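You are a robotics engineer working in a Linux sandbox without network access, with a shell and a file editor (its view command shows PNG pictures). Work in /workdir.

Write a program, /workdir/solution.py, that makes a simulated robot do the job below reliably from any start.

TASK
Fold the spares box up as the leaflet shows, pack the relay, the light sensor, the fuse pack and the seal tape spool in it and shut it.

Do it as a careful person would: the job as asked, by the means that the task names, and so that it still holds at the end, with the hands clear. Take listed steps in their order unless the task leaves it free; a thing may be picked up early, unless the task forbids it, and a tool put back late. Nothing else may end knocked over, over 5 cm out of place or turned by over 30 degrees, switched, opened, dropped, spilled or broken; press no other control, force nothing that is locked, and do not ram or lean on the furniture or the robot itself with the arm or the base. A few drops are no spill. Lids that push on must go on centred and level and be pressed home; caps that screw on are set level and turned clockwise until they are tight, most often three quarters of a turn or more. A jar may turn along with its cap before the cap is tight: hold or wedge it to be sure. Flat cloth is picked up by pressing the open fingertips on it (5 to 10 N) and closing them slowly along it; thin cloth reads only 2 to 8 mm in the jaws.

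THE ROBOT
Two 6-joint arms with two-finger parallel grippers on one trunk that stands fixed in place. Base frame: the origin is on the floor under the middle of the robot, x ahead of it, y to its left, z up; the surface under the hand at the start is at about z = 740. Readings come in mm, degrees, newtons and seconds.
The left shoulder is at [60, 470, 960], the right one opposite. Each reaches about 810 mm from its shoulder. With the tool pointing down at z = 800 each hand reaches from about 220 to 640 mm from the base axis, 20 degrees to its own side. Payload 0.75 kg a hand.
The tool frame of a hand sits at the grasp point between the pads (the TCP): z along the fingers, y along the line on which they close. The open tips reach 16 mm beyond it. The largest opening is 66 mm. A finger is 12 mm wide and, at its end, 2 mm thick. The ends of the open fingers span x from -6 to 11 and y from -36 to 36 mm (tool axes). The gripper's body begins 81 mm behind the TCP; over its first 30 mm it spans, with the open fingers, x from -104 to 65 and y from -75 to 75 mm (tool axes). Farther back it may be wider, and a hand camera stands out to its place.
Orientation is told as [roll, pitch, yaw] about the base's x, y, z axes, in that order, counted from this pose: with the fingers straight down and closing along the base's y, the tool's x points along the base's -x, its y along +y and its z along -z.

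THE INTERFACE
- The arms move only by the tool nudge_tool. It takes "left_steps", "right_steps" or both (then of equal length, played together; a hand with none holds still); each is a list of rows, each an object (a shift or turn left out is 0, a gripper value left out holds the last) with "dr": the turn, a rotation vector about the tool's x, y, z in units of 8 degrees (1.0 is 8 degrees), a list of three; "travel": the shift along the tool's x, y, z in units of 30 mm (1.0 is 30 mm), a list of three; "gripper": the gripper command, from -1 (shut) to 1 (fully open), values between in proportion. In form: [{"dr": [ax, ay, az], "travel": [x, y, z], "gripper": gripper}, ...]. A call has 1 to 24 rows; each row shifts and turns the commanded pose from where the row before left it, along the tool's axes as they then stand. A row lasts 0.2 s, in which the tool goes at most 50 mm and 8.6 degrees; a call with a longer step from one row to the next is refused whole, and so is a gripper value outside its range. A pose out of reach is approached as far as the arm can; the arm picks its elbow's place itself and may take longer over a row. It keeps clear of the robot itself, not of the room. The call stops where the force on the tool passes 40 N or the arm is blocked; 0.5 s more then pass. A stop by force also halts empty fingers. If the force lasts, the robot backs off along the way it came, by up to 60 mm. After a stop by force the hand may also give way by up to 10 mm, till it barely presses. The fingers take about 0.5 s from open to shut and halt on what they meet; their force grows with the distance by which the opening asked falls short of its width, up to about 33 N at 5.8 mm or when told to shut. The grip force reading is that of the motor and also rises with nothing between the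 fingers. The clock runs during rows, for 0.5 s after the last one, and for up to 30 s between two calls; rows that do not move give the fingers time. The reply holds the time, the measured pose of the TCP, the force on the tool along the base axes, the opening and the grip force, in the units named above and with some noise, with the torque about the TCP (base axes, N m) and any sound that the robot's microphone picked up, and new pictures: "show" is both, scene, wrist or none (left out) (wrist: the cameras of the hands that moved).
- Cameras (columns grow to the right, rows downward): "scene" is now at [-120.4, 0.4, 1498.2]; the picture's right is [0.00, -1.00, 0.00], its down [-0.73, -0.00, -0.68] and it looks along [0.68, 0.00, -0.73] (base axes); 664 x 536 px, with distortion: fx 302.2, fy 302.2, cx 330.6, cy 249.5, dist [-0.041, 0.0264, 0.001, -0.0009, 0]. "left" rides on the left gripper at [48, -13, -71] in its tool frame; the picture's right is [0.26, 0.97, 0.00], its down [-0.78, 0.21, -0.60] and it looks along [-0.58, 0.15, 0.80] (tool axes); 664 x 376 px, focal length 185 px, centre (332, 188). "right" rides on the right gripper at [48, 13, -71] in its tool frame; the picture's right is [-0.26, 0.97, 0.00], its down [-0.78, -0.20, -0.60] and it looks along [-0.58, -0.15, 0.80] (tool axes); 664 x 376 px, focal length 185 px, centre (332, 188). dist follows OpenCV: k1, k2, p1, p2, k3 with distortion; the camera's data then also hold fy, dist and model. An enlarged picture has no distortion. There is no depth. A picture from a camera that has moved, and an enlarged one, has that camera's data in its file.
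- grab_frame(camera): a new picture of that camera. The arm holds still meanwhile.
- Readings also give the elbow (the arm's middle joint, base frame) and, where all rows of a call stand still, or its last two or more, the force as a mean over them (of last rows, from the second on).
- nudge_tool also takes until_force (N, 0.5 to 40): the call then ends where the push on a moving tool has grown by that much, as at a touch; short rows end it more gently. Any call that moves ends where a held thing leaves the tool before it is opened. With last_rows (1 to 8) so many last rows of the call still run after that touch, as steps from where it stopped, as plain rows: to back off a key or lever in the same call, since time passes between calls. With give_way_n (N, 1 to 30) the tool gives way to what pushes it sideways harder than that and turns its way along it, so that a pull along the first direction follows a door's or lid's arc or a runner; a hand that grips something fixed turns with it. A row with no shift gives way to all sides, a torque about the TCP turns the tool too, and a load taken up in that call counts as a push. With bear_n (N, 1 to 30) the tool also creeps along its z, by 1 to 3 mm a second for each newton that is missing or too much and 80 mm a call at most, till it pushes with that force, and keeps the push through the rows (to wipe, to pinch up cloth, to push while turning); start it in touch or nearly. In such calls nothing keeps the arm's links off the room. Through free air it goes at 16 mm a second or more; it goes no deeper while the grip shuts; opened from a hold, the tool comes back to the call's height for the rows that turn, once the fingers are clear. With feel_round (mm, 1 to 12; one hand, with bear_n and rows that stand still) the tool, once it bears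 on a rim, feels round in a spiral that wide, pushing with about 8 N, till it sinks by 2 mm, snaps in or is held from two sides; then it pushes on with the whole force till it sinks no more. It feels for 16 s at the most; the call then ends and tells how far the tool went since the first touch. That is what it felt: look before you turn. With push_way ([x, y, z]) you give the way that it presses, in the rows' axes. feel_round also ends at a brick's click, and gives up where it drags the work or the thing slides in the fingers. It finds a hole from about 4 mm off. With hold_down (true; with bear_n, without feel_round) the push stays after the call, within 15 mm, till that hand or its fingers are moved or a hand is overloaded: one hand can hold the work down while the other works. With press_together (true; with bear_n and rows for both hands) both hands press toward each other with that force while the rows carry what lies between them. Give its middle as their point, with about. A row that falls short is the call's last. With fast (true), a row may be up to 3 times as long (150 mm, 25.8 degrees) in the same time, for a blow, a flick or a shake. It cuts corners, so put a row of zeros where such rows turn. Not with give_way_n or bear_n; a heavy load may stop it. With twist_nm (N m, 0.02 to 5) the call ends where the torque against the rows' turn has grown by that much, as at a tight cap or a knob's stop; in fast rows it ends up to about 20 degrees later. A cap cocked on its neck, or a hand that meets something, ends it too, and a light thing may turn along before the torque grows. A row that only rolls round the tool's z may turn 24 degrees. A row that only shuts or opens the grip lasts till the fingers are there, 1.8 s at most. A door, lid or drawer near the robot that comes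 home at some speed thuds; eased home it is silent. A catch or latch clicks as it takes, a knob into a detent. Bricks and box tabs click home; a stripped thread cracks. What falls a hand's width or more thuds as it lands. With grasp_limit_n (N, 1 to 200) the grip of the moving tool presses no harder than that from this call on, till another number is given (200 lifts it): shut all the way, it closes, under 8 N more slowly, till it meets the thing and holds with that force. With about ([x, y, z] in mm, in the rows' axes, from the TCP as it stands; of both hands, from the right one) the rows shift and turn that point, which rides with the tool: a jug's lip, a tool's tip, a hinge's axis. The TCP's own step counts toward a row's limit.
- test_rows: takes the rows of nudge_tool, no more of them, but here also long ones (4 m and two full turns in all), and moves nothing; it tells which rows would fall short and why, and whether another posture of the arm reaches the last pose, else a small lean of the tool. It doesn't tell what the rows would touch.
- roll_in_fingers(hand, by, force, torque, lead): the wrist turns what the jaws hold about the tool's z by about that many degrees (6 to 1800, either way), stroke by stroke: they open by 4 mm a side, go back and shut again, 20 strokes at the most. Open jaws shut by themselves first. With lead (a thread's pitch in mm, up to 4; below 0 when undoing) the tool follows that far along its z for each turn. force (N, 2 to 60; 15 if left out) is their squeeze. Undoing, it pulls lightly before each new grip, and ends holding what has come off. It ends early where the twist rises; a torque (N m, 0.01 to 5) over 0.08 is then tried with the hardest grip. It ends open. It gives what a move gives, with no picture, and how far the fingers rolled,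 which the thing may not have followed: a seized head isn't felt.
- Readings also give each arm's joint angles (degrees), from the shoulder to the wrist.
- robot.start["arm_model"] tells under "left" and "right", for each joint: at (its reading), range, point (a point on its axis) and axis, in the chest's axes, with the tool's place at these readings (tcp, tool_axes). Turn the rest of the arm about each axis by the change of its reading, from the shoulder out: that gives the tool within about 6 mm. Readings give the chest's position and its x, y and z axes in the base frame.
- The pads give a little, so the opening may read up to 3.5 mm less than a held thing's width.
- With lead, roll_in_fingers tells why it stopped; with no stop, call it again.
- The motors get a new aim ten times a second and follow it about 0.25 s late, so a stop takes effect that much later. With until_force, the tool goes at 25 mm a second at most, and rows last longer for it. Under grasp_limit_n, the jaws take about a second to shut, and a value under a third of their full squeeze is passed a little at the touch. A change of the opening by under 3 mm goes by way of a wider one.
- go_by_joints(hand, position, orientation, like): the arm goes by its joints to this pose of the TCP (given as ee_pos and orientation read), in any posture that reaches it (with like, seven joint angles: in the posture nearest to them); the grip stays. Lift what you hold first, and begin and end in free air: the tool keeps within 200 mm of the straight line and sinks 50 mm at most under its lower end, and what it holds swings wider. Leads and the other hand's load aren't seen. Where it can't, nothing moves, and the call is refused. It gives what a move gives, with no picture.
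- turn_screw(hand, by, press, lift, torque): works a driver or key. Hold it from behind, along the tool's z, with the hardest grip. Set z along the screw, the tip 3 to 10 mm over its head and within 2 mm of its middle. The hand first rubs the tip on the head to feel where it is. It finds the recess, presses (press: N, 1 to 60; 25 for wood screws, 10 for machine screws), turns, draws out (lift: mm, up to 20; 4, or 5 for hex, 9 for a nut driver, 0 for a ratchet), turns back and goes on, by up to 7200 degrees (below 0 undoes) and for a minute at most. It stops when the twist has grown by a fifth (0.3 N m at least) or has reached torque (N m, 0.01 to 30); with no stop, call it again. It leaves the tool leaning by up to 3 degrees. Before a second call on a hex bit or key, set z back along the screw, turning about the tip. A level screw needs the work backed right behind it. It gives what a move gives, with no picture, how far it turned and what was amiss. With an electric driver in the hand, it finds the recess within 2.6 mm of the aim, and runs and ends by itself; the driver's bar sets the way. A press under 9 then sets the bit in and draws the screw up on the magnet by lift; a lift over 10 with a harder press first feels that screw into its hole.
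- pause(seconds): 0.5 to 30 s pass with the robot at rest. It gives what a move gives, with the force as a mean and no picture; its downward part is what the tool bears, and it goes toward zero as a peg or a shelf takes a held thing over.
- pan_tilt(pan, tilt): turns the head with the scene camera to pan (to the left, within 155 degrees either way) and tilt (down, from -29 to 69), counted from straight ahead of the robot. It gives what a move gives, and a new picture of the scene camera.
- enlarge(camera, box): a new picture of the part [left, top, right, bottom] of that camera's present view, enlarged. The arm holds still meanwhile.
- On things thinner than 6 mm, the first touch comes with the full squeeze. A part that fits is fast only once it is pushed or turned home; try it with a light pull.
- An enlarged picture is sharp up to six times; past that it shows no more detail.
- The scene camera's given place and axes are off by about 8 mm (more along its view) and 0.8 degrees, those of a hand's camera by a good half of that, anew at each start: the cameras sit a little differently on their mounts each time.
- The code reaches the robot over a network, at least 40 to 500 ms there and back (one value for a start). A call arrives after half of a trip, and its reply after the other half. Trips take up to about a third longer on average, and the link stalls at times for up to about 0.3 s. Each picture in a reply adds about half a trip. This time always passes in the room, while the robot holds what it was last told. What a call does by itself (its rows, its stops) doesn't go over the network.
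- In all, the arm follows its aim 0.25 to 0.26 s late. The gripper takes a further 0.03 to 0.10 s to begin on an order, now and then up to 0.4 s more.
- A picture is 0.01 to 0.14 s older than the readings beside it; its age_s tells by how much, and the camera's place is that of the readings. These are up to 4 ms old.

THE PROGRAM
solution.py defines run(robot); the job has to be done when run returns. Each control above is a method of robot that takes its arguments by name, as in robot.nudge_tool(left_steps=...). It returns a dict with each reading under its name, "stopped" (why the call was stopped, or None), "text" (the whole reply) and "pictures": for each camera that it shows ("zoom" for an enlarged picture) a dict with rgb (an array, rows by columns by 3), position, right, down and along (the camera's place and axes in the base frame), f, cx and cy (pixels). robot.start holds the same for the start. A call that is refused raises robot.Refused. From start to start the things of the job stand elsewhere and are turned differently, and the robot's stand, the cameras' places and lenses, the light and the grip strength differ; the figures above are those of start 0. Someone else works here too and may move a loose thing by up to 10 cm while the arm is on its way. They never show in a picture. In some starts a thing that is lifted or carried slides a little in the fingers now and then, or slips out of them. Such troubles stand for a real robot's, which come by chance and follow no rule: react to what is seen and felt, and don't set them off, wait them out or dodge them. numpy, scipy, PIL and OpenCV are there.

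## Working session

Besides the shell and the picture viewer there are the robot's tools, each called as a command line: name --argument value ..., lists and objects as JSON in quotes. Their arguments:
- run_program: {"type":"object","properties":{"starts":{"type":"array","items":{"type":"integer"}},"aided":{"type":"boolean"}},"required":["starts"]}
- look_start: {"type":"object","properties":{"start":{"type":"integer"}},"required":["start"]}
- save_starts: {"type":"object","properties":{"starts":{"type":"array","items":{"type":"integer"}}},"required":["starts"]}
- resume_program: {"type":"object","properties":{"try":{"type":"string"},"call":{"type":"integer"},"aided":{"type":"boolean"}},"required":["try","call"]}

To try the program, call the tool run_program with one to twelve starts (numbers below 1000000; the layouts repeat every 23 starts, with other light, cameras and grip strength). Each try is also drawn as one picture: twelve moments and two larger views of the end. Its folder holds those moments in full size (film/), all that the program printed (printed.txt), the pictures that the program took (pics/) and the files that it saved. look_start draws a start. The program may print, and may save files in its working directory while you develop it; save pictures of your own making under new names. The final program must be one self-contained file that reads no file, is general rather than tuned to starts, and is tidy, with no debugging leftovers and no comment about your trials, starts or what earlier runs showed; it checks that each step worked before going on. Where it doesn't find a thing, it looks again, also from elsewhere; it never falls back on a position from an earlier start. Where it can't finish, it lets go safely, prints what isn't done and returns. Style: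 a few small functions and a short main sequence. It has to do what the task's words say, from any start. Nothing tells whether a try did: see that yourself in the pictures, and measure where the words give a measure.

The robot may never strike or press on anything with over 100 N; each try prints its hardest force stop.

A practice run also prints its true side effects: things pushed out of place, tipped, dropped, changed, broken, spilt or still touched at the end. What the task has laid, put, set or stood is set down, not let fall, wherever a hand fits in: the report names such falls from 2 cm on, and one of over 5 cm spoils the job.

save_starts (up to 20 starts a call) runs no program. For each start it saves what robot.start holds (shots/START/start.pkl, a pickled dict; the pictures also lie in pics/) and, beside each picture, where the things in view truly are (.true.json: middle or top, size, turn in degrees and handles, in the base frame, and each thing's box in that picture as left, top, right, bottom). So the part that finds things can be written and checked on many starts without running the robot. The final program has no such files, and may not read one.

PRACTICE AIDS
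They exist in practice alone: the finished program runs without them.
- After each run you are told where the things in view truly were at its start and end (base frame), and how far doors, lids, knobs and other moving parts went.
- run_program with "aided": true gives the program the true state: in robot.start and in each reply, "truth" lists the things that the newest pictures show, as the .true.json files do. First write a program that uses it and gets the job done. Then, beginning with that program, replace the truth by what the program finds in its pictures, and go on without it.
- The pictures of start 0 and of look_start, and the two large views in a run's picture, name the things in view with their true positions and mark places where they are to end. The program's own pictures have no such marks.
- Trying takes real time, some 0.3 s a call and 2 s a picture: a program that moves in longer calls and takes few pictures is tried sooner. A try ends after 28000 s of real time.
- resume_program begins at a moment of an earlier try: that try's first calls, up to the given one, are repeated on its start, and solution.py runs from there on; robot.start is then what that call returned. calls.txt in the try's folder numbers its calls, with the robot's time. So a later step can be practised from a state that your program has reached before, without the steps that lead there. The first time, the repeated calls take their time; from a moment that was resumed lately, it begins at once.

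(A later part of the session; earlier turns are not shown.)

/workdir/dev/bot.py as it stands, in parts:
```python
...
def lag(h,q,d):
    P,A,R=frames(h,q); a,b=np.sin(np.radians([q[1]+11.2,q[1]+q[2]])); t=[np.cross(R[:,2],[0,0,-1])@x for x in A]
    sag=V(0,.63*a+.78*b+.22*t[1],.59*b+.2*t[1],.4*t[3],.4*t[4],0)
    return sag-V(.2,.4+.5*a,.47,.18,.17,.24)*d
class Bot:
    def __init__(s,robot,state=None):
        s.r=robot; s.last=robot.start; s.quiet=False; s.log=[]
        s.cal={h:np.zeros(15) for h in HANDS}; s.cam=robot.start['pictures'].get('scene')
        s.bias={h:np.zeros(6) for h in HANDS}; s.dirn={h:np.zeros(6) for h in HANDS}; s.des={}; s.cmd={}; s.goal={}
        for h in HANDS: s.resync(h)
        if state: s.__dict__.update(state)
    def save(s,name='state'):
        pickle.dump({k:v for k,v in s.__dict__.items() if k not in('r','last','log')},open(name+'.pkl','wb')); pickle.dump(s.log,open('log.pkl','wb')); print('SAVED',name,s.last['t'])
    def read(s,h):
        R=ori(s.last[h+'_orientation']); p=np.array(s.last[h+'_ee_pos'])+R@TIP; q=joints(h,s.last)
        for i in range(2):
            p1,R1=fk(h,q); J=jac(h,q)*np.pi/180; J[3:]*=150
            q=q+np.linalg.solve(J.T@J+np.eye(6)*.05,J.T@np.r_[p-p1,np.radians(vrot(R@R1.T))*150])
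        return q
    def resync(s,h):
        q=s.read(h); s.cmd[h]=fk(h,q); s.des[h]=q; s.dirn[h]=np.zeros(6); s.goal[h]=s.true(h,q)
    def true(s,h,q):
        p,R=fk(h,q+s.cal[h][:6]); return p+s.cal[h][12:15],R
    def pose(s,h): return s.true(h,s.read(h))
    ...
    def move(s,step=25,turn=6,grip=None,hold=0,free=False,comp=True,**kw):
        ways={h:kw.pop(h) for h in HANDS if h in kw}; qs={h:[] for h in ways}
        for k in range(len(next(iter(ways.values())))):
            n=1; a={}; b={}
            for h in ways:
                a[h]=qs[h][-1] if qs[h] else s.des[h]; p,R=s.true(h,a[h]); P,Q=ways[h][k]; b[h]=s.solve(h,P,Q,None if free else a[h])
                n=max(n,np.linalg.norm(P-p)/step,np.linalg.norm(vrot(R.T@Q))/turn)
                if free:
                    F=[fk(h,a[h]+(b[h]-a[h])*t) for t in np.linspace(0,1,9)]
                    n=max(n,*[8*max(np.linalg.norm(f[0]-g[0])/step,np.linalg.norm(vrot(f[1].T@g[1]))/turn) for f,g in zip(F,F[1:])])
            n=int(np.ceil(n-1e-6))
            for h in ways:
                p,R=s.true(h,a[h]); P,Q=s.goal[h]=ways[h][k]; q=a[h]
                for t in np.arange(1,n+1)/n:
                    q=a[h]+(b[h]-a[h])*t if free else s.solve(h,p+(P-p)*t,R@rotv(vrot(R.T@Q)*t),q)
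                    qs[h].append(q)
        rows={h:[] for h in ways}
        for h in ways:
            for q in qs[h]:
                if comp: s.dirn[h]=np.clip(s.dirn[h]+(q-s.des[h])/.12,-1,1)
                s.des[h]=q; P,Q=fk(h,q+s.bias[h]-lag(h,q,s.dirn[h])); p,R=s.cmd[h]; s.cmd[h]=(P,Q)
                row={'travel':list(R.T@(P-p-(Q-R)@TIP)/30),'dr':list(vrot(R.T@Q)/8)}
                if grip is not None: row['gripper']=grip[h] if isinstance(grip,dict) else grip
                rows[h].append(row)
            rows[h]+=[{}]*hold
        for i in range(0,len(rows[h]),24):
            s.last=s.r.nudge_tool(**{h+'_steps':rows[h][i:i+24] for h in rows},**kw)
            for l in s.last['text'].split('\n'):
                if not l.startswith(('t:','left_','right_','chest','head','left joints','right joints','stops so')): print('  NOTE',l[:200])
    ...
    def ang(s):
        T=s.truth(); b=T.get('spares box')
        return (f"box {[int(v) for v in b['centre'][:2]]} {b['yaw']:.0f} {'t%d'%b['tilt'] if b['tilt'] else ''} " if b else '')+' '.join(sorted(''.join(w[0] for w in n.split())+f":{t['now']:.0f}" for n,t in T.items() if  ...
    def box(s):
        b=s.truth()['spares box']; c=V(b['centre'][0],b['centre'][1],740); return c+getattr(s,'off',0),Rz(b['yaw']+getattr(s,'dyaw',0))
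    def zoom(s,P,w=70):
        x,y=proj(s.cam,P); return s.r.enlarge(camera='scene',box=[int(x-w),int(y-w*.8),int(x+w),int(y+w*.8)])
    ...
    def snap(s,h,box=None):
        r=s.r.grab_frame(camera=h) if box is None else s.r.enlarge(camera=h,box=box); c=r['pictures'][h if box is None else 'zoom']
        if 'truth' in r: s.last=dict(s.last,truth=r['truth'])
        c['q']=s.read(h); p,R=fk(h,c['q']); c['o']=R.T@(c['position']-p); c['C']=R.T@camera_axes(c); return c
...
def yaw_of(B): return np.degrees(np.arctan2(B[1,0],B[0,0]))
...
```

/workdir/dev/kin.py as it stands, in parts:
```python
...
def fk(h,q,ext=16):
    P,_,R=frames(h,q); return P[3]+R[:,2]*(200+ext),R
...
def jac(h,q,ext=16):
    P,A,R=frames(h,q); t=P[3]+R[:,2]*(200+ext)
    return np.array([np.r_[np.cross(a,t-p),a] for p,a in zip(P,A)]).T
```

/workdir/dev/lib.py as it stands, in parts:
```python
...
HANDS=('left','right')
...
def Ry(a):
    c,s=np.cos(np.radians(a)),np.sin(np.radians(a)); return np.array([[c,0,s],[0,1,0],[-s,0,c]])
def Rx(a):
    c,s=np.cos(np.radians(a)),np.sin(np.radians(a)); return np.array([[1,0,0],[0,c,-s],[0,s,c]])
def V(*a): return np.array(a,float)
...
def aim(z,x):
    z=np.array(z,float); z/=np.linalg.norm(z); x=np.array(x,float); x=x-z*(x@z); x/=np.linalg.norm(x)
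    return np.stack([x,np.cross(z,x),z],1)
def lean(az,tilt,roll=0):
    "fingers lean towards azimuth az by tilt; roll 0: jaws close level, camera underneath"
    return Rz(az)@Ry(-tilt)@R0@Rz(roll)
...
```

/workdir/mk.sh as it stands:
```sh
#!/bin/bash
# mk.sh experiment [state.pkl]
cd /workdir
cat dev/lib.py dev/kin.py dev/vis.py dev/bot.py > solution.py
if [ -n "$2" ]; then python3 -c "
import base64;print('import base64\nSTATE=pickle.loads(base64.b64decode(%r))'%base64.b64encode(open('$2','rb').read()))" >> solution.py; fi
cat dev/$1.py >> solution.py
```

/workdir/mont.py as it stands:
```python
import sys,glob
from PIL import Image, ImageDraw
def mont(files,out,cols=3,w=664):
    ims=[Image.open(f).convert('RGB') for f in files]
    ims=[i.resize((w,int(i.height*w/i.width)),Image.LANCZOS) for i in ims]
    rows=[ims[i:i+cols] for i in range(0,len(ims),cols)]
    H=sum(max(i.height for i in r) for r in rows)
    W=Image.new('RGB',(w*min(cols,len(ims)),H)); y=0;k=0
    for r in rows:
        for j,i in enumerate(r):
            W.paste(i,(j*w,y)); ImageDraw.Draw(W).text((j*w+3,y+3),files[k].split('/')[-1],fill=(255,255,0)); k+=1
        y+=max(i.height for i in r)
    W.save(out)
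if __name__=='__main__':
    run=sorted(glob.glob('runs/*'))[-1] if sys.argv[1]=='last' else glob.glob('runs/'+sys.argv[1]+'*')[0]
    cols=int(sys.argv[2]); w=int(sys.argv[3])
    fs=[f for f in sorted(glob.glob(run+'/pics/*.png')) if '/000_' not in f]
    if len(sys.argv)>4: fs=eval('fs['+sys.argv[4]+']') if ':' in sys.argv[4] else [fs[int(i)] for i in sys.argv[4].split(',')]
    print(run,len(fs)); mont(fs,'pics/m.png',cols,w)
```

```bash
cd /workdir; cat > an7.py <<'E'
exec(open('dev/lib.py').read()); exec(open('dev/kin.py').read()); exec(open('dev/vis.py').read()); exec(open('dev/bot.py').read()); import glob
np.set_printoptions(precision=2)
S=pickle.load(open('s19.pkl','rb')); print(S['cal'],S['bias'])
L=pickle.load(open(sorted(glob.glob('runs/*/k.pkl'))[-1],'rb'))
for l in L[:4]+L[14:17]:
    h=l['h']; c=S['cal'][h]; print(fk(h,l['q']+c[:6])[0]+c[12:],fk(h,l['des']+c[:6])[0]+c[12:],fk(h,l['cmd']+c[:6])[0]+c[12:],l['dirn'],l['q'])
E
python3 an7.py; head -c 1500 runs/014_start19/calls.txt | tail -c 300; tail -32 runs/014_start19/calls.txt | cut -c1-150 | head -5
```

```text
{'left': array([-0.42, -0.28,  0.21, -1.6 , -2.83,  0.27, -3.79, -3.53,  3.01,  0.25,  0.22,  0.03, -0.13,  2.54, -0.36]), 'right': array([-0.16, -0.26, -0.11,  0.08,  0.35,  0.62,  1.94,  3.81, -3.09, -0.08,  0.47, -0.01,  0.13, -2.54, -0.22])} {'left': array([0., 0., 0., 0., 0., 0.]), 'right': array([0., 0., 0., 0., 0., 0.])}
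[ 420.42 -250.32  745.97] [ 420. -250.  738.] [ 420.25 -248.46  739.31] [ 1.    1.    1.   -1.   -1.    0.67] [ 32.04  29.28 112.61  -1.01  27.72   1.82]
[ 420.57 -250.24  745.97] [ 420. -250.  736.] [ 420.23 -248.47  737.28] [ 1.    1.    1.   -1.   -1.    0.67] [ 32.11  29.27 112.66  -1.3   27.59   2.24]
[ 421.52 -249.62  746.08] [ 420. -250.  734.] [ 420.21 -248.48  735.25] [ 1.    1.    1.   -1.   -1.    0.67] [ 32.12  29.32 112.56  -1.32  27.44   2.27]
[ 422.07 -249.39  745.89] [ 420. -250.  732.] [ 420.19 -248.49  733.22] [ 1.    1.    1.   -1.   -1.    0.67] [ 32.11  29.35 112.6   -1.33  27.17   2.27]
[468.46 259.61 744.92] [470. 260. 738.] [473.36 260.47 740.61] [ 1.   1.   0.5 -1.  -1.   1. ] [-16.73  35.31 105.11 -40.1   38.1   96.16]
[468.54 259.69 744.91] [470. 260. 736.] [473.34 260.48 738.58] [ 1.   1.   0.5 -1.  -1.   1. ] [-16.66  35.37 105.04 -40.22  38.26  96.32]
[468.67 259.73 744.91] [470. 260. 734.] [473.33 260.49 736.55] [ 1.   1.   0.5 -1.  -1.   1. ] [-16.63  35.34 105.13 -40.45  38.13  96.56]
 s nudge_tool
58 111.9 s nudge_tool
59 113.2 s nudge_tool
60 115.3 s nudge_tool
61 116.7 s nudge_tool
62 118.4 s nudge_tool
63 120.0 s nudge_tool
64 121.7 s nudge_tool
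65 123.3 s nudge_tool
66 125.0 s nudge_tool
67 126.6 s nudge_tool
68 128.3 s nudge_tool
69 129.7 s nudge_tool
70 131.2 s nudge_tool
39 79.7 s nudge_tool
40 81.1 s nudge_tool
41 82.6 s nudge_tool
42 84.0 s nudge_tool
43 85.5 s nudge_tool
```

```bash
cd /workdir; python3 - <<'E'
s=open('dev/bot.py').read()
s=s.replace("class Bot:","GIVE=V(.9,.3,.3,1.5,.5,4)\nZ3=np.zeros(3)\nclass Bot:")
s=s.replace("s.des={}; s.cmd={}; s.goal={}","s.des={}; s.cmd={}; s.goal={}; s.F={h:Z3 for h in HANDS}")
s=s.replace("qs={h:[] for h in ways}\n","qs={h:[] for h in ways}; Fs={h:[] for h in ways}\n")
s=s.replace("P,Q=ways[h][k]; b[h]=","P,Q=ways[h][k][:2]; F=(*ways[h][k],Z3)[2]; n=max(n,np.linalg.norm(F-s.F[h])/6); b[h]=")
s=s.replace("P,Q=s.goal[h]=ways[h][k]; q=a[h]","P,Q=s.goal[h]=ways[h][k][:2]; q=a[h]; F0=s.F[h]; F=s.F[h]=(*ways[h][k],Z3)[2]")
s=s.replace("qs[h].append(q)","qs[h].append(q); Fs[h].append(F0+(F-F0)*t)")
s=s.replace("for q in qs[h]:","for q,F in zip(qs[h],Fs[h]):")
s=s.replace("P,Q=fk(h,q+s.bias[h]-lag(h,q,s.dirn[h]))","P,Q=fk(h,q+s.bias[h]-lag(h,q,s.dirn[h])+GIVE*(jac(h,q)[:3].T@F)/1000)")
s=s.replace("s.dirn[h]=np.zeros(6); s.goal[h]=s.true(h,q)","s.dirn[h]=np.zeros(6); s.goal[h]=s.true(h,q); s.F[h]=Z3")
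s+='''
def finger(P,R,side=0,gap=66,low=None):
    "tool pose that puts the lowest corner of a finger's inner tip edge at P"
    return P-R@V((11 if R[2,0]<0 else -1) if low is None else low,side*gap/2,0),R
'''
open('dev/bot.py','w').write(s)
E
cat > dev/e10.py <<'E'
def run(robot):
    b=Bot(robot,STATE); b.dyaw=-.4; c,B=b.box(); W=lambda *p: c+B@V(*p); y=yaw_of(B)
    H=lean(y-90-10,40); hold=lambda w,f=0:(*finger(W(10,50,w),H),V(0,0,-f))
    def edge(th,r,f=0,dw=0,v=-25,roll=5):
        R=B@Ry(-roll)@Rx(25)@aim([0,0,-1],[0,-1,0]); e=Ry(-th)@V(1,0,0)
        return (*finger(W(*(V(86.6,v,1.5)+Ry(-th)@V(r,0,-1.5)+V(0,0,dw))),R,np.sign(R[:,1]@B[:,0])),B@(-f*e))
    b.move(right=[hold(80)],left=[edge(0,56,dw=80)],grip=1,free=True)
    b.move(right=[hold(12)],left=[edge(0,56,dw=10)],step=15)
    b.move(right=[hold(3),hold(3,15)],step=4,hold=1)
    e=edge(0,56); e2=edge(0,48); d=V(0,0,-3)
    b.move(left=[e,(*e[:2],d)],step=4,hold=1)
    b.move(left=[(*e2[:2],d),(*e2[:2],d+B@V(-10,0,0))],step=4,hold=1); b.snap('left')
    for th in (5,10,15,20,30,45,60):
        b.move(left=[edge(th,48,10)],step=4)
    b.snap('left'); b.snap('right'); b.zoom(c,90); b.save()
E
./mk.sh e10 s19.pkl
```

```text
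(no output)
```

resume_program --try "007_start19" --call 36 --aided true

```text
start 19: the program ran to its end; ended at 95 s after 16 calls; force stops 0; side effects: kit box is still touched; picture: runs/015_start19/film.png
truly, at the start (base frame, mm): spares box middle [421.0, 35.0, 741.0], turned 173.0 degrees; relay middle [395.0, 363.0, 750.0], turned -28.0 degrees; spares box inside top [421.0, 33.0, 743.0], turned 173.0 degrees; light sensor middle [548.0, 375.0, 749.0], turned -155.0 degrees; fuse pack middle [286.0, -350.0, 749.0], turned 38.0 degrees; seal tape spool middle [447.0, -420.0, 748.0], turned -107.0 degrees; spares box right front ear middle [323.0, 144.0, 741.0], turned to -0.0 degrees (shut 90.0, open 0.0); spares box wall top middle [436.0, 157.0, 741.0], turned to -0.0 degrees (shut 90.0, open 0.0); spares box inner wall middle [439.0, 184.0, 741.0], turned to 0.0 degrees (shut 90.0, open 0.0); spares box front wall middle [433.0, 130.0, 741.0], turned to -0.0 degrees (shut 90.0, open 0.0); spares box right side middle [311.0, 48.0, 741.0], turned to 0.0 degrees (shut 90.0, open 0.0); spares box left front ear middle [543.0, 118.0, 741.0], turned to -0.0 degrees (shut 90.0, open 0.0); spares box left side middle [531.0, 22.0, 741.0], turned to 0.0 degrees (shut 90.0, open 0.0); spares box right back ear middle [300.0, -47.0, 741.0], turned to 0.0 degrees (shut 90.0, open 0.0); spares box back wall middle [410.0, -60.0, 741.0], turned to -0.0 degrees (shut 90.0, open 0.0); spares box right lid wing middle [299.0, -141.0, 741.0], turned to 0.0 degrees (shut 90.0, open 0.0)
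truly, at the end (base frame, mm): spares box middle [422.0, 35.0, 741.0], turned 173.0 degrees; relay middle [395.0, 363.0, 750.0], turned -28.0 degrees; spares box inside top [422.0, 33.0, 743.0], turned 173.0 degrees; light sensor middle [548.0, 375.0, 749.0], turned -155.0 degrees; fuse pack middle [286.0, -350.0, 749.0], turned 38.0 degrees; seal tape spool middle [447.0, -420.0, 748.0], turned -107.0 degrees; spares box back wall middle [410.0, -60.0, 742.0], turned to 0.2 degrees (shut 90.0, open 0.0); spares box right side middle [312.0, 49.0, 742.0], turned to 0.1 degrees (shut 90.0, open 0.0); spares box right front ear middle [325.0, 145.0, 742.0], turned to -0.0 degrees (shut 90.0, open 0.0); spares box front wall middle [434.0, 130.0, 742.0], turned to 0.2 degrees (shut 90.0, open 0.0); spares box right back ear middle [301.0, -46.0, 742.0], turned to 0.2 degrees (shut 90.0, open 0.0); spares box wall top middle [437.0, 157.0, 742.0], turned to -0.0 degrees (shut 90.0, open 0.0); spares box left back ear middle [520.0, -73.0, 742.0], turned to 0.1 degrees (shut 90.0, open 0.0); spares box left side middle [532.0, 21.0, 742.0], turned to 0.1 degrees (shut 90.0, open 0.0); spares box lid middle [399.0, -150.0, 742.0], turned to -0.2 degrees (shut 90.0, open 0.0); spares box inner wall middle [441.0, 184.0, 742.0], turned to -0.0 degrees (shut 90.0, open 0.0)
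truly, parts that move: spares box right front ear turns from 90 (shut) to 0 (open) degrees: -0 at the start, -0 to -0 on the way, -0 at the end; spares box wall top turns from 90 (shut) to 0 (open) degrees: -0 at the start, -0 to -0 on the way, -0 at the end; spares box inner wall turns from 90 (shut) to 0 (open) degrees: 0 at the start, 0 to 0 on the way, -0 at the end; spares box front wall turns from 90 (shut) to 0 (open) degrees: -0 at the start, -0 to 0.2 on the way, 0.2 at the end; spares box right side turns from 90 (shut) to 0 (open) degrees: 0 at the start, 0 to 0.1 on the way, 0.1 at the end; spares box left front ear turns from 90 (shut) to 0 (open) degrees: -0 at the start, -0 to -0 on the way, -0 at the end; spares box left side turns from 90 (shut) to 0 (open) degrees: 0 at the start, 0 to 0.1 on the way, 0.1 at the end; spares box right back ear turns from 90 (shut) to 0 (open) degrees: 0 at the start, 0 to 0.2 on the way, 0.2 at the end
SAVED state 93.9
```

```bash
cd /workdir; cut -c1-170 runs/015_start19/printed.txt; python3 mont.py last 2 600
```

```text
SAVED state 93.9
runs/015_start19 5
```

View /workdir/pics/m.png

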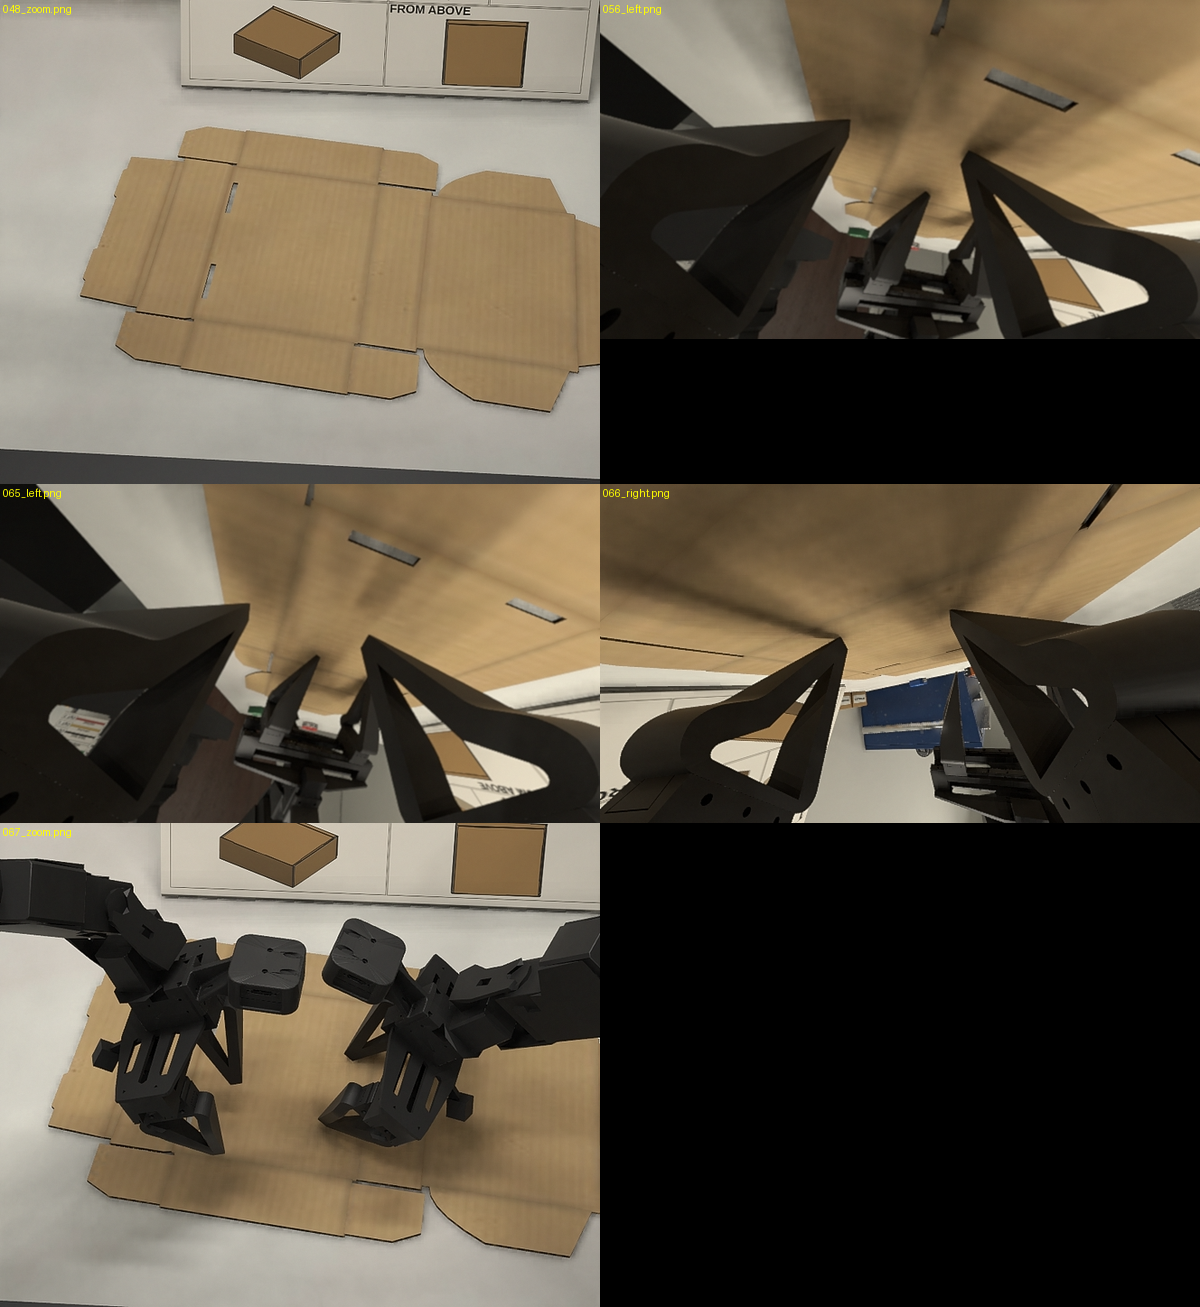

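```bash
cd /workdir; cat > dev/e10.py <<'E'
def run(robot):
    b=Bot(robot,STATE); b.quiet=False; b.dyaw=-.4; c,B=b.box(); W=lambda *p: c+B@V(*p); y=yaw_of(B)
    H=lean(y-90-10,40); hold=lambda w,f=0:(*finger(W(10,50,w),H),V(0,0,-f))
    R=B@Ry(-5)@Rx(25)@aim([0,0,-1],[0,-1,0]); sd=np.sign(R[:,1]@B[:,0])
    def edge(u,w,fu=0,fw=0): return (*finger(W(u,-25,w),R,sd),B@V(-fu,0,-fw))
    def tip():
        p,Q=b.pose('left'); print('    tip',B.T@(p+Q@V(11,sd*b.last['left_finger_gap']/2,0)-c),b.last['left_finger_gap'])
    b.move(right=[hold(80)],left=[edge(144,80)],grip=1,free=True)
    b.move(right=[hold(12)],left=[edge(144,10)],step=15)
    b.move(right=[hold(3),hold(3,15)],step=4,hold=1)
    for a in ((144,3),(144,0),(144,0,0,3),(144,0,0,6),(139,0,2,6),(134.6,0,2,6),(134.6,0,6,6),(134.6,0,10,6),(134.6,0,14,6)):
        b.move(left=[edge(*a)],step=4,hold=1); tip()
        if a[-1]==6: b.snap('left',[180,60,340,200])
E
./mk.sh e10 s19.pkl
```

```text
(no output)
```

resume_program --try "007_start19" --call 36 --aided true

```text
start 19: the program ran to its end; ended at 94 s after 18 calls; force stops 0; side effects: kit box is still touched; picture: runs/016_start19/film.png
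truly, at the start (base frame, mm): spares box middle [421.0, 35.0, 741.0], turned 173.0 degrees; relay middle [395.0, 363.0, 750.0], turned -28.0 degrees; spares box inside top [421.0, 33.0, 743.0], turned 173.0 degrees; light sensor middle [548.0, 375.0, 749.0], turned -155.0 degrees; fuse pack middle [286.0, -350.0, 749.0], turned 38.0 degrees; seal tape spool middle [447.0, -420.0, 748.0], turned -107.0 degrees; spares box right front ear middle [323.0, 144.0, 741.0], turned to -0.0 degrees (shut 90.0, open 0.0); spares box wall top middle [436.0, 157.0, 741.0], turned to -0.0 degrees (shut 90.0, open 0.0); spares box inner wall middle [439.0, 184.0, 741.0], turned to 0.0 degrees (shut 90.0, open 0.0); spares box front wall middle [433.0, 130.0, 741.0], turned to -0.0 degrees (shut 90.0, open 0.0); spares box right side middle [311.0, 48.0, 741.0], turned to 0.0 degrees (shut 90.0, open 0.0); spares box left front ear middle [543.0, 118.0, 741.0], turned to -0.0 degrees (shut 90.0, open 0.0); spares box left side middle [531.0, 22.0, 741.0], turned to 0.0 degrees (shut 90.0, open 0.0); spares box right back ear middle [300.0, -47.0, 741.0], turned to 0.0 degrees (shut 90.0, open 0.0); spares box back wall middle [410.0, -60.0, 741.0], turned to -0.0 degrees (shut 90.0, open 0.0); spares box right lid wing middle [299.0, -141.0, 741.0], turned to 0.0 degrees (shut 90.0, open 0.0)
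truly, at the end (base frame, mm): spares box middle [422.0, 35.0, 741.0], turned 173.0 degrees; relay middle [395.0, 363.0, 750.0], turned -28.0 degrees; spares box inside top [422.0, 33.0, 743.0], turned 173.0 degrees; light sensor middle [548.0, 375.0, 749.0], turned -155.0 degrees; fuse pack middle [286.0, -350.0, 749.0], turned 38.0 degrees; seal tape spool middle [447.0, -420.0, 748.0], turned -107.0 degrees; spares box back wall middle [411.0, -60.0, 742.0], turned to 0.3 degrees (shut 90.0, open 0.0); spares box right side middle [313.0, 48.0, 742.0], turned to 0.2 degrees (shut 90.0, open 0.0); spares box right front ear middle [325.0, 145.0, 742.0], turned to 0.0 degrees (shut 90.0, open 0.0); spares box front wall middle [434.0, 130.0, 742.0], turned to 0.3 degrees (shut 90.0, open 0.0); spares box right back ear middle [301.0, -46.0, 742.0], turned to 0.2 degrees (shut 90.0, open 0.0); spares box wall top middle [438.0, 157.0, 742.0], turned to -0.0 degrees (shut 90.0, open 0.0); spares box left back ear middle [520.0, -73.0, 742.0], turned to 0.1 degrees (shut 90.0, open 0.0); spares box left side middle [532.0, 21.0, 742.0], turned to 0.1 degrees (shut 90.0, open 0.0); spares box lid middle [400.0, -150.0, 742.0], turned to -0.3 degrees (shut 90.0, open 0.0); spares box inner wall middle [441.0, 184.0, 742.0], turned to -0.0 degrees (shut 90.0, open 0.0)
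truly, parts that move: spares box right front ear turns from 90 (shut) to 0 (open) degrees: -0 at the start, -0 to -0 on the way, 0 at the end; spares box wall top turns from 90 (shut) to 0 (open) degrees: -0 at the start, -0 to -0 on the way, -0 at the end; spares box inner wall turns from 90 (shut) to 0 (open) degrees: 0 at the start, 0 to 0 on the way, -0 at the end; spares box front wall turns from 90 (shut) to 0 (open) degrees: -0 at the start, -0 to 0.3 on the way, 0.3 at the end; spares box right side turns from 90 (shut) to 0 (open) degrees: 0 at the start, 0 to 0.2 on the way, 0.2 at the end; spares box left front ear turns from 90 (shut) to 0 (open) degrees: -0 at the start, -0 to -0 on the way, -0 at the end; spares box left side turns from 90 (shut) to 0 (open) degrees: 0 at the start, 0 to 0.1 on the way, 0.1 at the end; spares box right back ear turns from 90 (shut) to 0 (open) degrees: 0 at the start, 0 to 0.2 on the way, 0.2 at the end
t=78 L[109.8 -13.5 82.2] e[-1 2 0] F[ 2 -1 0] R[ 8.9 42.5 88.1] e[0 1 1] F[3 2 1] box [421, 35] 173
t=80 L[112.6 -15.8 10.2] e[ 2 -1 -2] F[ 0 -2 2] R[ 8.8 42.6 18.4] e[ 0 1 -1] F[1 2 2] box [421, 35] 173
t=82 R[ 7.9 40.8 10. ] e[-1 0 0] F[ 0 4 21] box [421, 34] 173
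t=83 L[110.8 -14.1 9.7] e[0 2 5] F[ 5 -5 14] box [421, 34] 173
    tip [143.5 -23.    8. ] 65.1
t=84 L[109.4 -12.5 9.8] e[-1 3 8] F[ 6 -8 15] box [421, 34] 173
    tip [142.1 -21.6   7.8] 65.2
t=85 L[109. -12.6 9.6] e[-2 3 8] F[ 8 -9 21] box [421, 34] 173
    tip [141.2 -21.7   7.4] 64.3
t=86 L[108.9 -12.6 9.5] e[-2 3 8] F[ 7 -9 25] box [421, 34] 173
    tip [141.  -21.7   7.3] 64.1
t=88 L[108.3 -12.4 9.6] e[2 4 8] F[ 13 -10 25] box [421, 34] 173
    tip [140.  -21.9   7.7] 63.4
t=89 L[105.6 -9.3 9.6] e[3 7 8] F[12 -7 22] box [422, 34] 173
    tip [136.7 -18.8   7.7] 64.3
t=91 L[101.3 -8. 9.3] e[-1 8 7] F[ 8 0 16] box [422, 34] 173
    tip [132.7 -17.4   6.9] 64.6
t=92 L[ 85.7 -13.9 9.4] e[-17 1 8] F[ 6 2 10] box [422, 35] 173
    tip [117.8 -23.3   6.4] 65.3
t=93 L[ 68.9 -25.3 9. ] e[-33 -10 7] F[3 1 8] box [422, 35] 173
    tip [101.1 -33.5   5.6] 65.2
```

```bash
cd /workdir; cut -c1-170 runs/016_start19/printed.txt|head -8; python3 mont.py last 3 400 1:
```

```text
t=78 L[109.8 -13.5 82.2] e[-1 2 0] F[ 2 -1 0] R[ 8.9 42.5 88.1] e[0 1 1] F[3 2 1] box [421, 35] 173
t=80 L[112.6 -15.8 10.2] e[ 2 -1 -2] F[ 0 -2 2] R[ 8.8 42.6 18.4] e[ 0 1 -1] F[1 2 2] box [421, 35] 173
t=82 R[ 7.9 40.8 10. ] e[-1 0 0] F[ 0 4 21] box [421, 34] 173
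t=83 L[110.8 -14.1 9.7] e[0 2 5] F[ 5 -5 14] box [421, 34] 173
    tip [143.5 -23.    8. ] 65.1
t=84 L[109.4 -12.5 9.8] e[-1 3 8] F[ 6 -8 15] box [421, 34] 173
    tip [142.1 -21.6   7.8] 65.2
t=85 L[109. -12.6 9.6] e[-2 3 8] F[ 8 -9 21] box [421, 34] 173
runs/016_start19 6
```

View /workdir/pics/m.png

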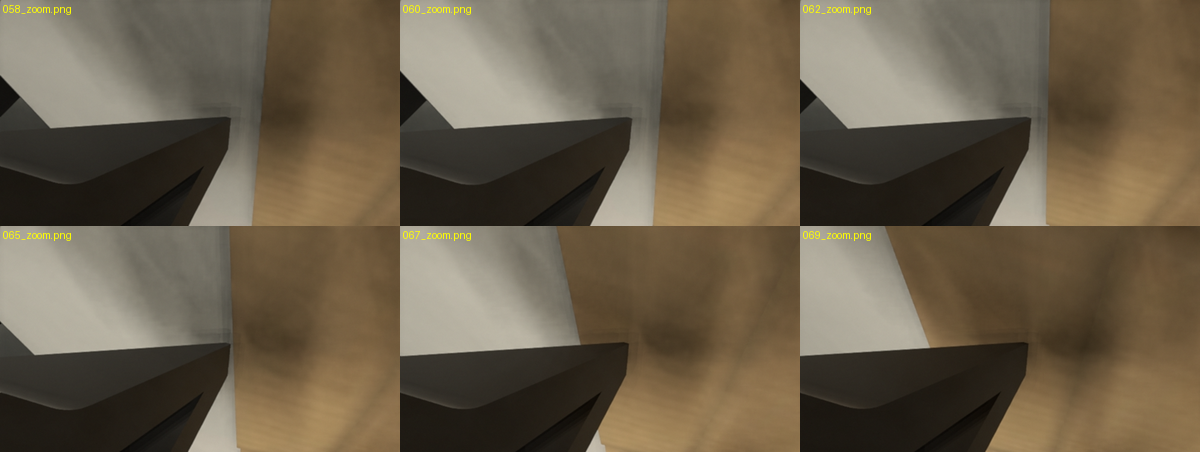

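```bash
cd /workdir; cat > dev/e10.py <<'E'
def run(robot):
    b=Bot(robot,STATE); b.quiet=False; b.dyaw=-.4; c,B=b.box(); W=lambda *p: c+B@V(*p); y=yaw_of(B)
    H=lean(y-90-10,40); hold=lambda w,f=0:(*finger(W(-10,50,w),H),V(0,0,-f))
    R=B@Ry(12)@Rx(20)@aim([0,0,-1],[0,-1,0]); sd=np.sign(R[:,1]@B[:,0])
    def edge(u,w,fu=0,fw=0): return (*finger(W(u,-35,w),R,sd),B@V(-fu,0,-fw))
    def arc(th,f,fw=0): return (*finger(W(*(V(86.6,-35,1.5)+Ry(-th)@V(48,0,-1.5))),R,sd),B@(Ry(-th)@V(-f,0,-fw)))
    def tip():
        p,Q=b.pose('left'); print('    tip',B.T@(p+Q@V(11,sd*b.last['left_finger_gap']/2,0)-c),b.last['left_finger_gap'])
    b.move(right=[hold(80)],left=[edge(144,80)],grip=1,free=True)
    b.move(right=[hold(12)],left=[edge(140,10)],step=15)
    b.move(right=[hold(3),hold(3,15)],step=4,hold=1)
    for a in ((140,0),(134.6,0,2,1),(134.6,0,6,1),(134.6,0,10,1)):
        b.move(left=[edge(*a)],step=4,hold=1); tip()
    b.snap('left',[180,60,340,200])
    for th in (5,10,15,20,30,45,60):
        b.move(left=[arc(th,10)],step=4); tip()
        if th in(10,30): b.snap('left',[180,60,340,200])
    b.snap('left'); b.zoom(c,90); b.save()
E
./mk.sh e10 s19.pkl
```

```text
(no output)
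```

resume_program --try "007_start19" --call 36 --aided true

```text
start 19: the program ran to its end; ended at 96 s after 19 calls; force stops 0; side effects: kit box is still touched; picture: runs/017_start19/film.png
truly, at the start (base frame, mm): spares box middle [421.0, 35.0, 741.0], turned 173.0 degrees; relay middle [395.0, 363.0, 750.0], turned -28.0 degrees; spares box inside top [421.0, 33.0, 743.0], turned 173.0 degrees; light sensor middle [548.0, 375.0, 749.0], turned -155.0 degrees; fuse pack middle [286.0, -350.0, 749.0], turned 38.0 degrees; seal tape spool middle [447.0, -420.0, 748.0], turned -107.0 degrees; spares box right front ear middle [323.0, 144.0, 741.0], turned to -0.0 degrees (shut 90.0, open 0.0); spares box wall top middle [436.0, 157.0, 741.0], turned to -0.0 degrees (shut 90.0, open 0.0); spares box inner wall middle [439.0, 184.0, 741.0], turned to 0.0 degrees (shut 90.0, open 0.0); spares box front wall middle [433.0, 130.0, 741.0], turned to -0.0 degrees (shut 90.0, open 0.0); spares box right side middle [311.0, 48.0, 741.0], turned to 0.0 degrees (shut 90.0, open 0.0); spares box left front ear middle [543.0, 118.0, 741.0], turned to -0.0 degrees (shut 90.0, open 0.0); spares box left side middle [531.0, 22.0, 741.0], turned to 0.0 degrees (shut 90.0, open 0.0); spares box right back ear middle [300.0, -47.0, 741.0], turned to 0.0 degrees (shut 90.0, open 0.0); spares box back wall middle [410.0, -60.0, 741.0], turned to -0.0 degrees (shut 90.0, open 0.0); spares box right lid wing middle [299.0, -141.0, 741.0], turned to 0.0 degrees (shut 90.0, open 0.0)
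truly, at the end (base frame, mm): spares box middle [429.0, 34.0, 741.0], turned 170.0 degrees; relay middle [395.0, 363.0, 750.0], turned -28.0 degrees; spares box inside top [429.0, 32.0, 743.0], turned 170.0 degrees; light sensor middle [548.0, 375.0, 749.0], turned -155.0 degrees; fuse pack middle [286.0, -350.0, 749.0], turned 38.0 degrees; seal tape spool middle [447.0, -420.0, 748.0], turned -107.0 degrees; spares box back wall middle [413.0, -60.0, 742.0], turned to 0.2 degrees (shut 90.0, open 0.0); spares box right side middle [320.0, 52.0, 742.0], turned to 0.3 degrees (shut 90.0, open 0.0); spares box right front ear middle [336.0, 148.0, 742.0], turned to -0.0 degrees (shut 90.0, open 0.0); spares box left back ear middle [522.0, -78.0, 742.0], turned to 0.1 degrees (shut 90.0, open 0.0); spares box left side middle [538.0, 16.0, 742.0], turned to 0.1 degrees (shut 90.0, open 0.0); spares box front wall middle [445.0, 128.0, 742.0], turned to -0.0 degrees (shut 90.0, open 0.0); spares box right back ear middle [304.0, -42.0, 742.0], turned to 0.1 degrees (shut 90.0, open 0.0); spares box wall top middle [449.0, 155.0, 742.0], turned to -0.0 degrees (shut 90.0, open 0.0); spares box lid middle [398.0, -150.0, 742.0], turned to -0.2 degrees (shut 90.0, open 0.0); spares box inner wall middle [454.0, 182.0, 742.0], turned to -0.0 degrees (shut 90.0, open 0.0)
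truly, parts that move: spares box right front ear turns from 90 (shut) to 0 (open) degrees: -0 at the start, -0 to -0 on the way, -0 at the end; spares box wall top turns from 90 (shut) to 0 (open) degrees: -0 at the start, -0 to -0 on the way, -0 at the end; spares box inner wall turns from 90 (shut) to 0 (open) degrees: 0 at the start, 0 to 0 on the way, -0 at the end; spares box front wall turns from 90 (shut) to 0 (open) degrees: -0 at the start, -0 to -0 on the way, -0 at the end; spares box right side turns from 90 (shut) to 0 (open) degrees: 0 at the start, 0 to 7.2 on the way, 0.3 at the end; spares box left front ear turns from 90 (shut) to 0 (open) degrees: -0 at the start, -0 to -0 on the way, -0 at the end; spares box left side turns from 90 (shut) to 0 (open) degrees: 0 at the start, 0 to 0.1 on the way, 0.1 at the end; spares box right back ear turns from 90 (shut) to 0 (open) degrees: 0 at the start, 0 to 0.1 on the way, 0.1 at the end
t=78 L[111.4 -23.3 91.2] e[-1 1 1] F[ 2 -1 0] R[-11.6 42.9 87. ] e[0 1 0] F[3 2 1] box [421, 35] 173
t=80 L[109.8 -25.4 19.1] e[ 1 -1 -1] F[ 0 -1 1] R[-12.1 42.4 17.8] e[-1 1 -1] F[1 2 2] box [421, 35] 173
t=82 R[-12.2 43. 10.3] e[-2 0 0] F[ 2 6 24] box [422, 36] 173
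t=83 L[110.9 -24.8 10.6] e[ 1 -1 0] F[ 4 -5 8] box [422, 36] 173
    tip [141.6 -36.3   0.4] 66.0
t=84 L[104.4 -22.1 10.7] e[0 1 0] F[ 4 -2 5] box [422, 36] 173
    tip [135.1 -33.7   0.3] 66.0
t=86 L[101.8 -22.5 10.7] e[-2 1 0] F[8 0 2] box [422, 36] 173
    tip [132.5 -34.1   0.2] 66.0
t=87 L[101.4 -24.9 10.8] e[-7 -3 0] F[9 0 1] box [426, 35] 172
    tip [127.6 -37.2   0.4] 66.0
t=88 L[101.5 -24.3 14.2] e[-9 -4 -1] F[ 8 1 -2] box [428, 35] 171 rs:4
    tip [125.3 -38.6   3.6] 66.0
t=89 L[101.9 -23.9 16.8] e[-10 -5 -2] F[ 7 0 -4] box [429, 34] 170 rs:7
    tip [124.1 -39.1   6.1] 66.0
t=90 L[ 84.4 -34.2 27.9] e[-27 -15 5] F[ 0 -1 -1] box [429, 34] 170
    tip [106.1 -47.3  16.4] 66.0
t=91 L[ 83.8 -33.5 30.6] e[-26 -15 4] F[ 0 0 -1] box [429, 34] 170
    tip [105.5 -46.5  19. ] 66.0
t=93 L[ 85. -35.3 33.6] e[-22 -16 -1] F[ 0 0 -2] box [429, 34] 170
    tip [106.6 -48.8  22.4] 66.0
t=94 L[ 85.2 -34.6 38. ] e[-14 -15 -7] F[ 0 0 -1] box [429, 34] 170
    tip [106.9 -48.5  27.4] 66.0
t=96 L[ 82.1 -32.7 43.7] e[ -8 -13 -9] F[ 0 -1 -1] box [429, 34] 170
    tip [103.9 -47.1  33.4] 66.0
SAVED state 95.7
```

```bash
cd /workdir; cat > dev/e10.py <<'E'
def run(robot):
    b=Bot(robot,STATE); b.quiet=True; b.dyaw=-.4; c,B=b.box(); W=lambda *p: c+B@V(*p); y=yaw_of(B)
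    H=lean(y-90-10,42); hold=lambda w,f=0,fu=0:(*finger(W(-25,15,w),H),B@V(fu,0,-f))
    R=B@Ry(8)@Rx(30)@aim([0,0,-1],[0,-1,0]); sd=np.sign(R[:,1]@B[:,0])
    def edge(u,w,fu=0,fw=0): return (*finger(W(u,0,w),R,sd),B@V(-fu,0,-fw))
    def arc(th,f,fw=0): return (*finger(W(*(V(86.6,0,1.5)+Ry(-th)@V(48,0,-1.5))),R,sd),B@(Ry(-th)@V(-f,0,-fw)))
    def tip():
        p,Q=b.pose('left'); print('tip',B.T@(p+Q@V(11,sd*b.last['left_finger_gap']/2,0)-c),b.last['left_finger_gap'],(B.T@b.last['left_contact_force']),(B.T@b.last['right_contact_force']),b.ang())
    b.move(right=[hold(80)],left=[edge(144,80)],grip=1,free=True)
    b.move(right=[hold(12)],left=[edge(140,10)],step=15)
    b.move(right=[hold(3),hold(3,20)],step=4,hold=1)
    b.move(left=[edge(140,0)],step=4,hold=1); tip()
    b.move(left=[edge(134.6,0,2,1),edge(134.6,0,18,1)],right=[hold(3,20),hold(3,20,12)],step=4,hold=1); tip()
    for th in (4,8,12,16,20,25,30,40,50,60):
        b.move(left=[arc(th,18)],step=4); tip()
    b.snap('left'); b.zoom(c,90); b.save()
E
./mk.sh e10 s19.pkl
```

```text
(no output)
```

resume_program --try "007_start19" --call 36 --aided true

```text
start 19: the program ran to its end; ended at 97 s after 17 calls; force stops 0; side effects: kit box is still touched; picture: runs/018_start19/film.png
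truly, at the start (base frame, mm): spares box middle [421.0, 35.0, 741.0], turned 173.0 degrees; relay middle [395.0, 363.0, 750.0], turned -28.0 degrees; spares box inside top [421.0, 33.0, 743.0], turned 173.0 degrees; light sensor middle [548.0, 375.0, 749.0], turned -155.0 degrees; fuse pack middle [286.0, -350.0, 749.0], turned 38.0 degrees; seal tape spool middle [447.0, -420.0, 748.0], turned -107.0 degrees; spares box right front ear middle [323.0, 144.0, 741.0], turned to -0.0 degrees (shut 90.0, open 0.0); spares box wall top middle [436.0, 157.0, 741.0], turned to -0.0 degrees (shut 90.0, open 0.0); spares box inner wall middle [439.0, 184.0, 741.0], turned to 0.0 degrees (shut 90.0, open 0.0); spares box front wall middle [433.0, 130.0, 741.0], turned to -0.0 degrees (shut 90.0, open 0.0); spares box right side middle [311.0, 48.0, 741.0], turned to 0.0 degrees (shut 90.0, open 0.0); spares box left front ear middle [543.0, 118.0, 741.0], turned to -0.0 degrees (shut 90.0, open 0.0); spares box left side middle [531.0, 22.0, 741.0], turned to 0.0 degrees (shut 90.0, open 0.0); spares box right back ear middle [300.0, -47.0, 741.0], turned to 0.0 degrees (shut 90.0, open 0.0); spares box back wall middle [410.0, -60.0, 741.0], turned to -0.0 degrees (shut 90.0, open 0.0); spares box right lid wing middle [299.0, -141.0, 741.0], turned to 0.0 degrees (shut 90.0, open 0.0)
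truly, at the end (base frame, mm): spares box middle [422.0, 38.0, 741.0], turned 173.0 degrees; relay middle [395.0, 363.0, 750.0], turned -28.0 degrees; spares box inside top [422.0, 36.0, 743.0], turned 173.0 degrees; light sensor middle [548.0, 375.0, 749.0], turned -155.0 degrees; fuse pack middle [286.0, -350.0, 749.0], turned 38.0 degrees; seal tape spool middle [447.0, -420.0, 748.0], turned -107.0 degrees; spares box right side middle [313.0, 51.0, 742.0], turned to 1.6 degrees (shut 90.0, open 0.0); spares box back wall middle [410.0, -58.0, 741.0], turned to 0.1 degrees (shut 90.0, open 0.0); spares box left side middle [532.0, 24.0, 741.0], turned to 0.1 degrees (shut 90.0, open 0.0); spares box right front ear middle [325.0, 148.0, 742.0], turned to -0.0 degrees (shut 90.0, open 0.0); spares box front wall middle [434.0, 133.0, 742.0], turned to -0.0 degrees (shut 90.0, open 0.0); spares box left back ear middle [520.0, -71.0, 742.0], turned to 0.1 degrees (shut 90.0, open 0.0); spares box wall top middle [438.0, 160.0, 742.0], turned to -0.0 degrees (shut 90.0, open 0.0); spares box right back ear middle [301.0, -43.0, 742.0], turned to 0.1 degrees (shut 90.0, open 0.0); spares box left front ear middle [544.0, 120.0, 742.0], turned to -0.0 degrees (shut 90.0, open 0.0); spares box inner wall middle [441.0, 186.0, 742.0], turned to -0.0 degrees (shut 90.0, open 0.0)
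truly, parts that move: spares box right front ear turns from 90 (shut) to 0 (open) degrees: -0 at the start, -0 to -0 on the way, -0 at the end; spares box wall top turns from 90 (shut) to 0 (open) degrees: -0 at the start, -0 to -0 on the way, -0 at the end; spares box inner wall turns from 90 (shut) to 0 (open) degrees: 0 at the start, 0 to 0 on the way, -0 at the end; spares box front wall turns from 90 (shut) to 0 (open) degrees: -0 at the start, -0 to -0 on the way, -0 at the end; spares box right side turns from 90 (shut) to 0 (open) degrees: 0 at the start, 0 to 16.9 on the way, 1.6 at the end; spares box left front ear turns from 90 (shut) to 0 (open) degrees: -0 at the start, -0 to -0 on the way, -0 at the end; spares box left side turns from 90 (shut) to 0 (open) degrees: 0 at the start, 0 to 0.1 on the way, 0.1 at the end; spares box right back ear turns from 90 (shut) to 0 (open) degrees: 0 at the start, 0 to 0.1 on the way, 0.1 at the end
tip [137.7   1.1  -0.1] 66.0 [ 1.6 -2.1  4.3] [ 2.4  5.6 31.8] box [422, 36] 173  
tip [132.4   0.7  -0.1] 66.1 [20.8 -1.5  0.9] [-11.4   6.9  28.9] box [422, 36] 173  
tip [131.8  -0.    1.6] 66.1 [18.8  1.8 -1.8] [-12.7   4.3  28.8] box [423, 36] 173  rs:2
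tip [131.8  -0.1   2.6] 66.1 [18.4  1.  -3.8] [-10.7   5.   33.4] box [423, 37] 173  rs:4
tip [131.8  -0.2   6. ] 66.1 [17.5  4.1 -2.7] [-12.3   5.2  29.8] box [423, 37] 173  rs:8
tip [131.3  -0.2   8.1] 66.1 [16.9  4.3 -2.9] [-11.1   5.1  29.7] box [423, 37] 173  rs:10
tip [130.9  -0.4   9.8] 66.1 [15.3  2.8 -1.3] [-11.7   6.8  30.6] box [423, 37] 173  rs:12
tip [130.1  -0.9  13.7] 66.1 [14.9  4.8 -2.3] [-11.3   4.2  29.7] box [423, 37] 173  rs:17
tip [ 81.1 -31.9  20.3] 66.0 [-0.4  0.9 -1.4] [-9.5  7.9 32.8] box [423, 37] 173  rs:2
tip [ 84.6 -31.4  21.5] 66.0 [ 0.4  1.  -2.3] [-10.3   7.4  32. ] box [423, 37] 173  rs:2
tip [ 87.8 -30.2  22.9] 66.0 [ 0.6  0.6 -0.6] [-9.6  6.4 32. ] box [423, 37] 173  rs:2
tip [ 91.6 -26.1  26.7] 66.0 [ 0.7 -0.7 -0.2] [-9.5  6.  31.5] box [422, 37] 173  rs:2
SAVED state 96.3
```

```bash
cd /workdir; cp runs/018_start19/state.pkl s19b.pkl; tail -3 runs/018_start19/calls.txt; cat > dev/e11.py <<'E'
def run(robot):
    b=Bot(robot,STATE); b.quiet=True; b.dyaw=-.4; c,B=b.box(); W=lambda *p: c+B@V(*p); y=yaw_of(B)
    def RR(roll): return B@Ry(roll)@Rx(30)@aim([0,0,-1],[0,-1,0])
    sd=np.sign(RR(0)[:,1]@B[:,0])
    def edge(u,w,fu=0,fw=0,roll=22): return (*finger(W(u,0,w),RR(roll),sd),B@V(-fu,0,-fw))
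    def arc(th,r,f=0,roll=22): return (*finger(W(*(V(86.6,0,1.5)+Ry(-th)@V(r,0,-1.5))),RR(roll),sd),B@(Ry(-th)@V(-f,0,0)))
    def tip(s=''):
        p,Q=b.pose('left'); print(s,'tip',B.T@(p+Q@V(11,sd*b.last['left_finger_gap']/2,0)-c),(B.T@b.last['left_contact_force']),b.ang())
    H=lean(y-90-10,42); hold=lambda w,f=0,fu=0:(*finger(W(-25,15,w),H),B@V(fu,0,-f))
    b.move(left=[edge(142,30),edge(140,8)],right=[hold(3,20)]*2,step=15); b.move(left=[edge(140,0)],step=4,hold=1); tip()
    b.move(left=[edge(134.6,0,2,1),edge(134.6,0,10,1)],step=4,hold=1); tip()
    for th in (8,16,24,32,45):
        b.move(left=[arc(th,47,8)],step=4); tip(th)
    b.snap('left'); b.zoom(c,90); b.save()
E
./mk.sh e11 s19b.pkl
```

```text
51 96.3 s nudge_tool
52 96.4 s grab_frame
53 96.7 s enlarge
```

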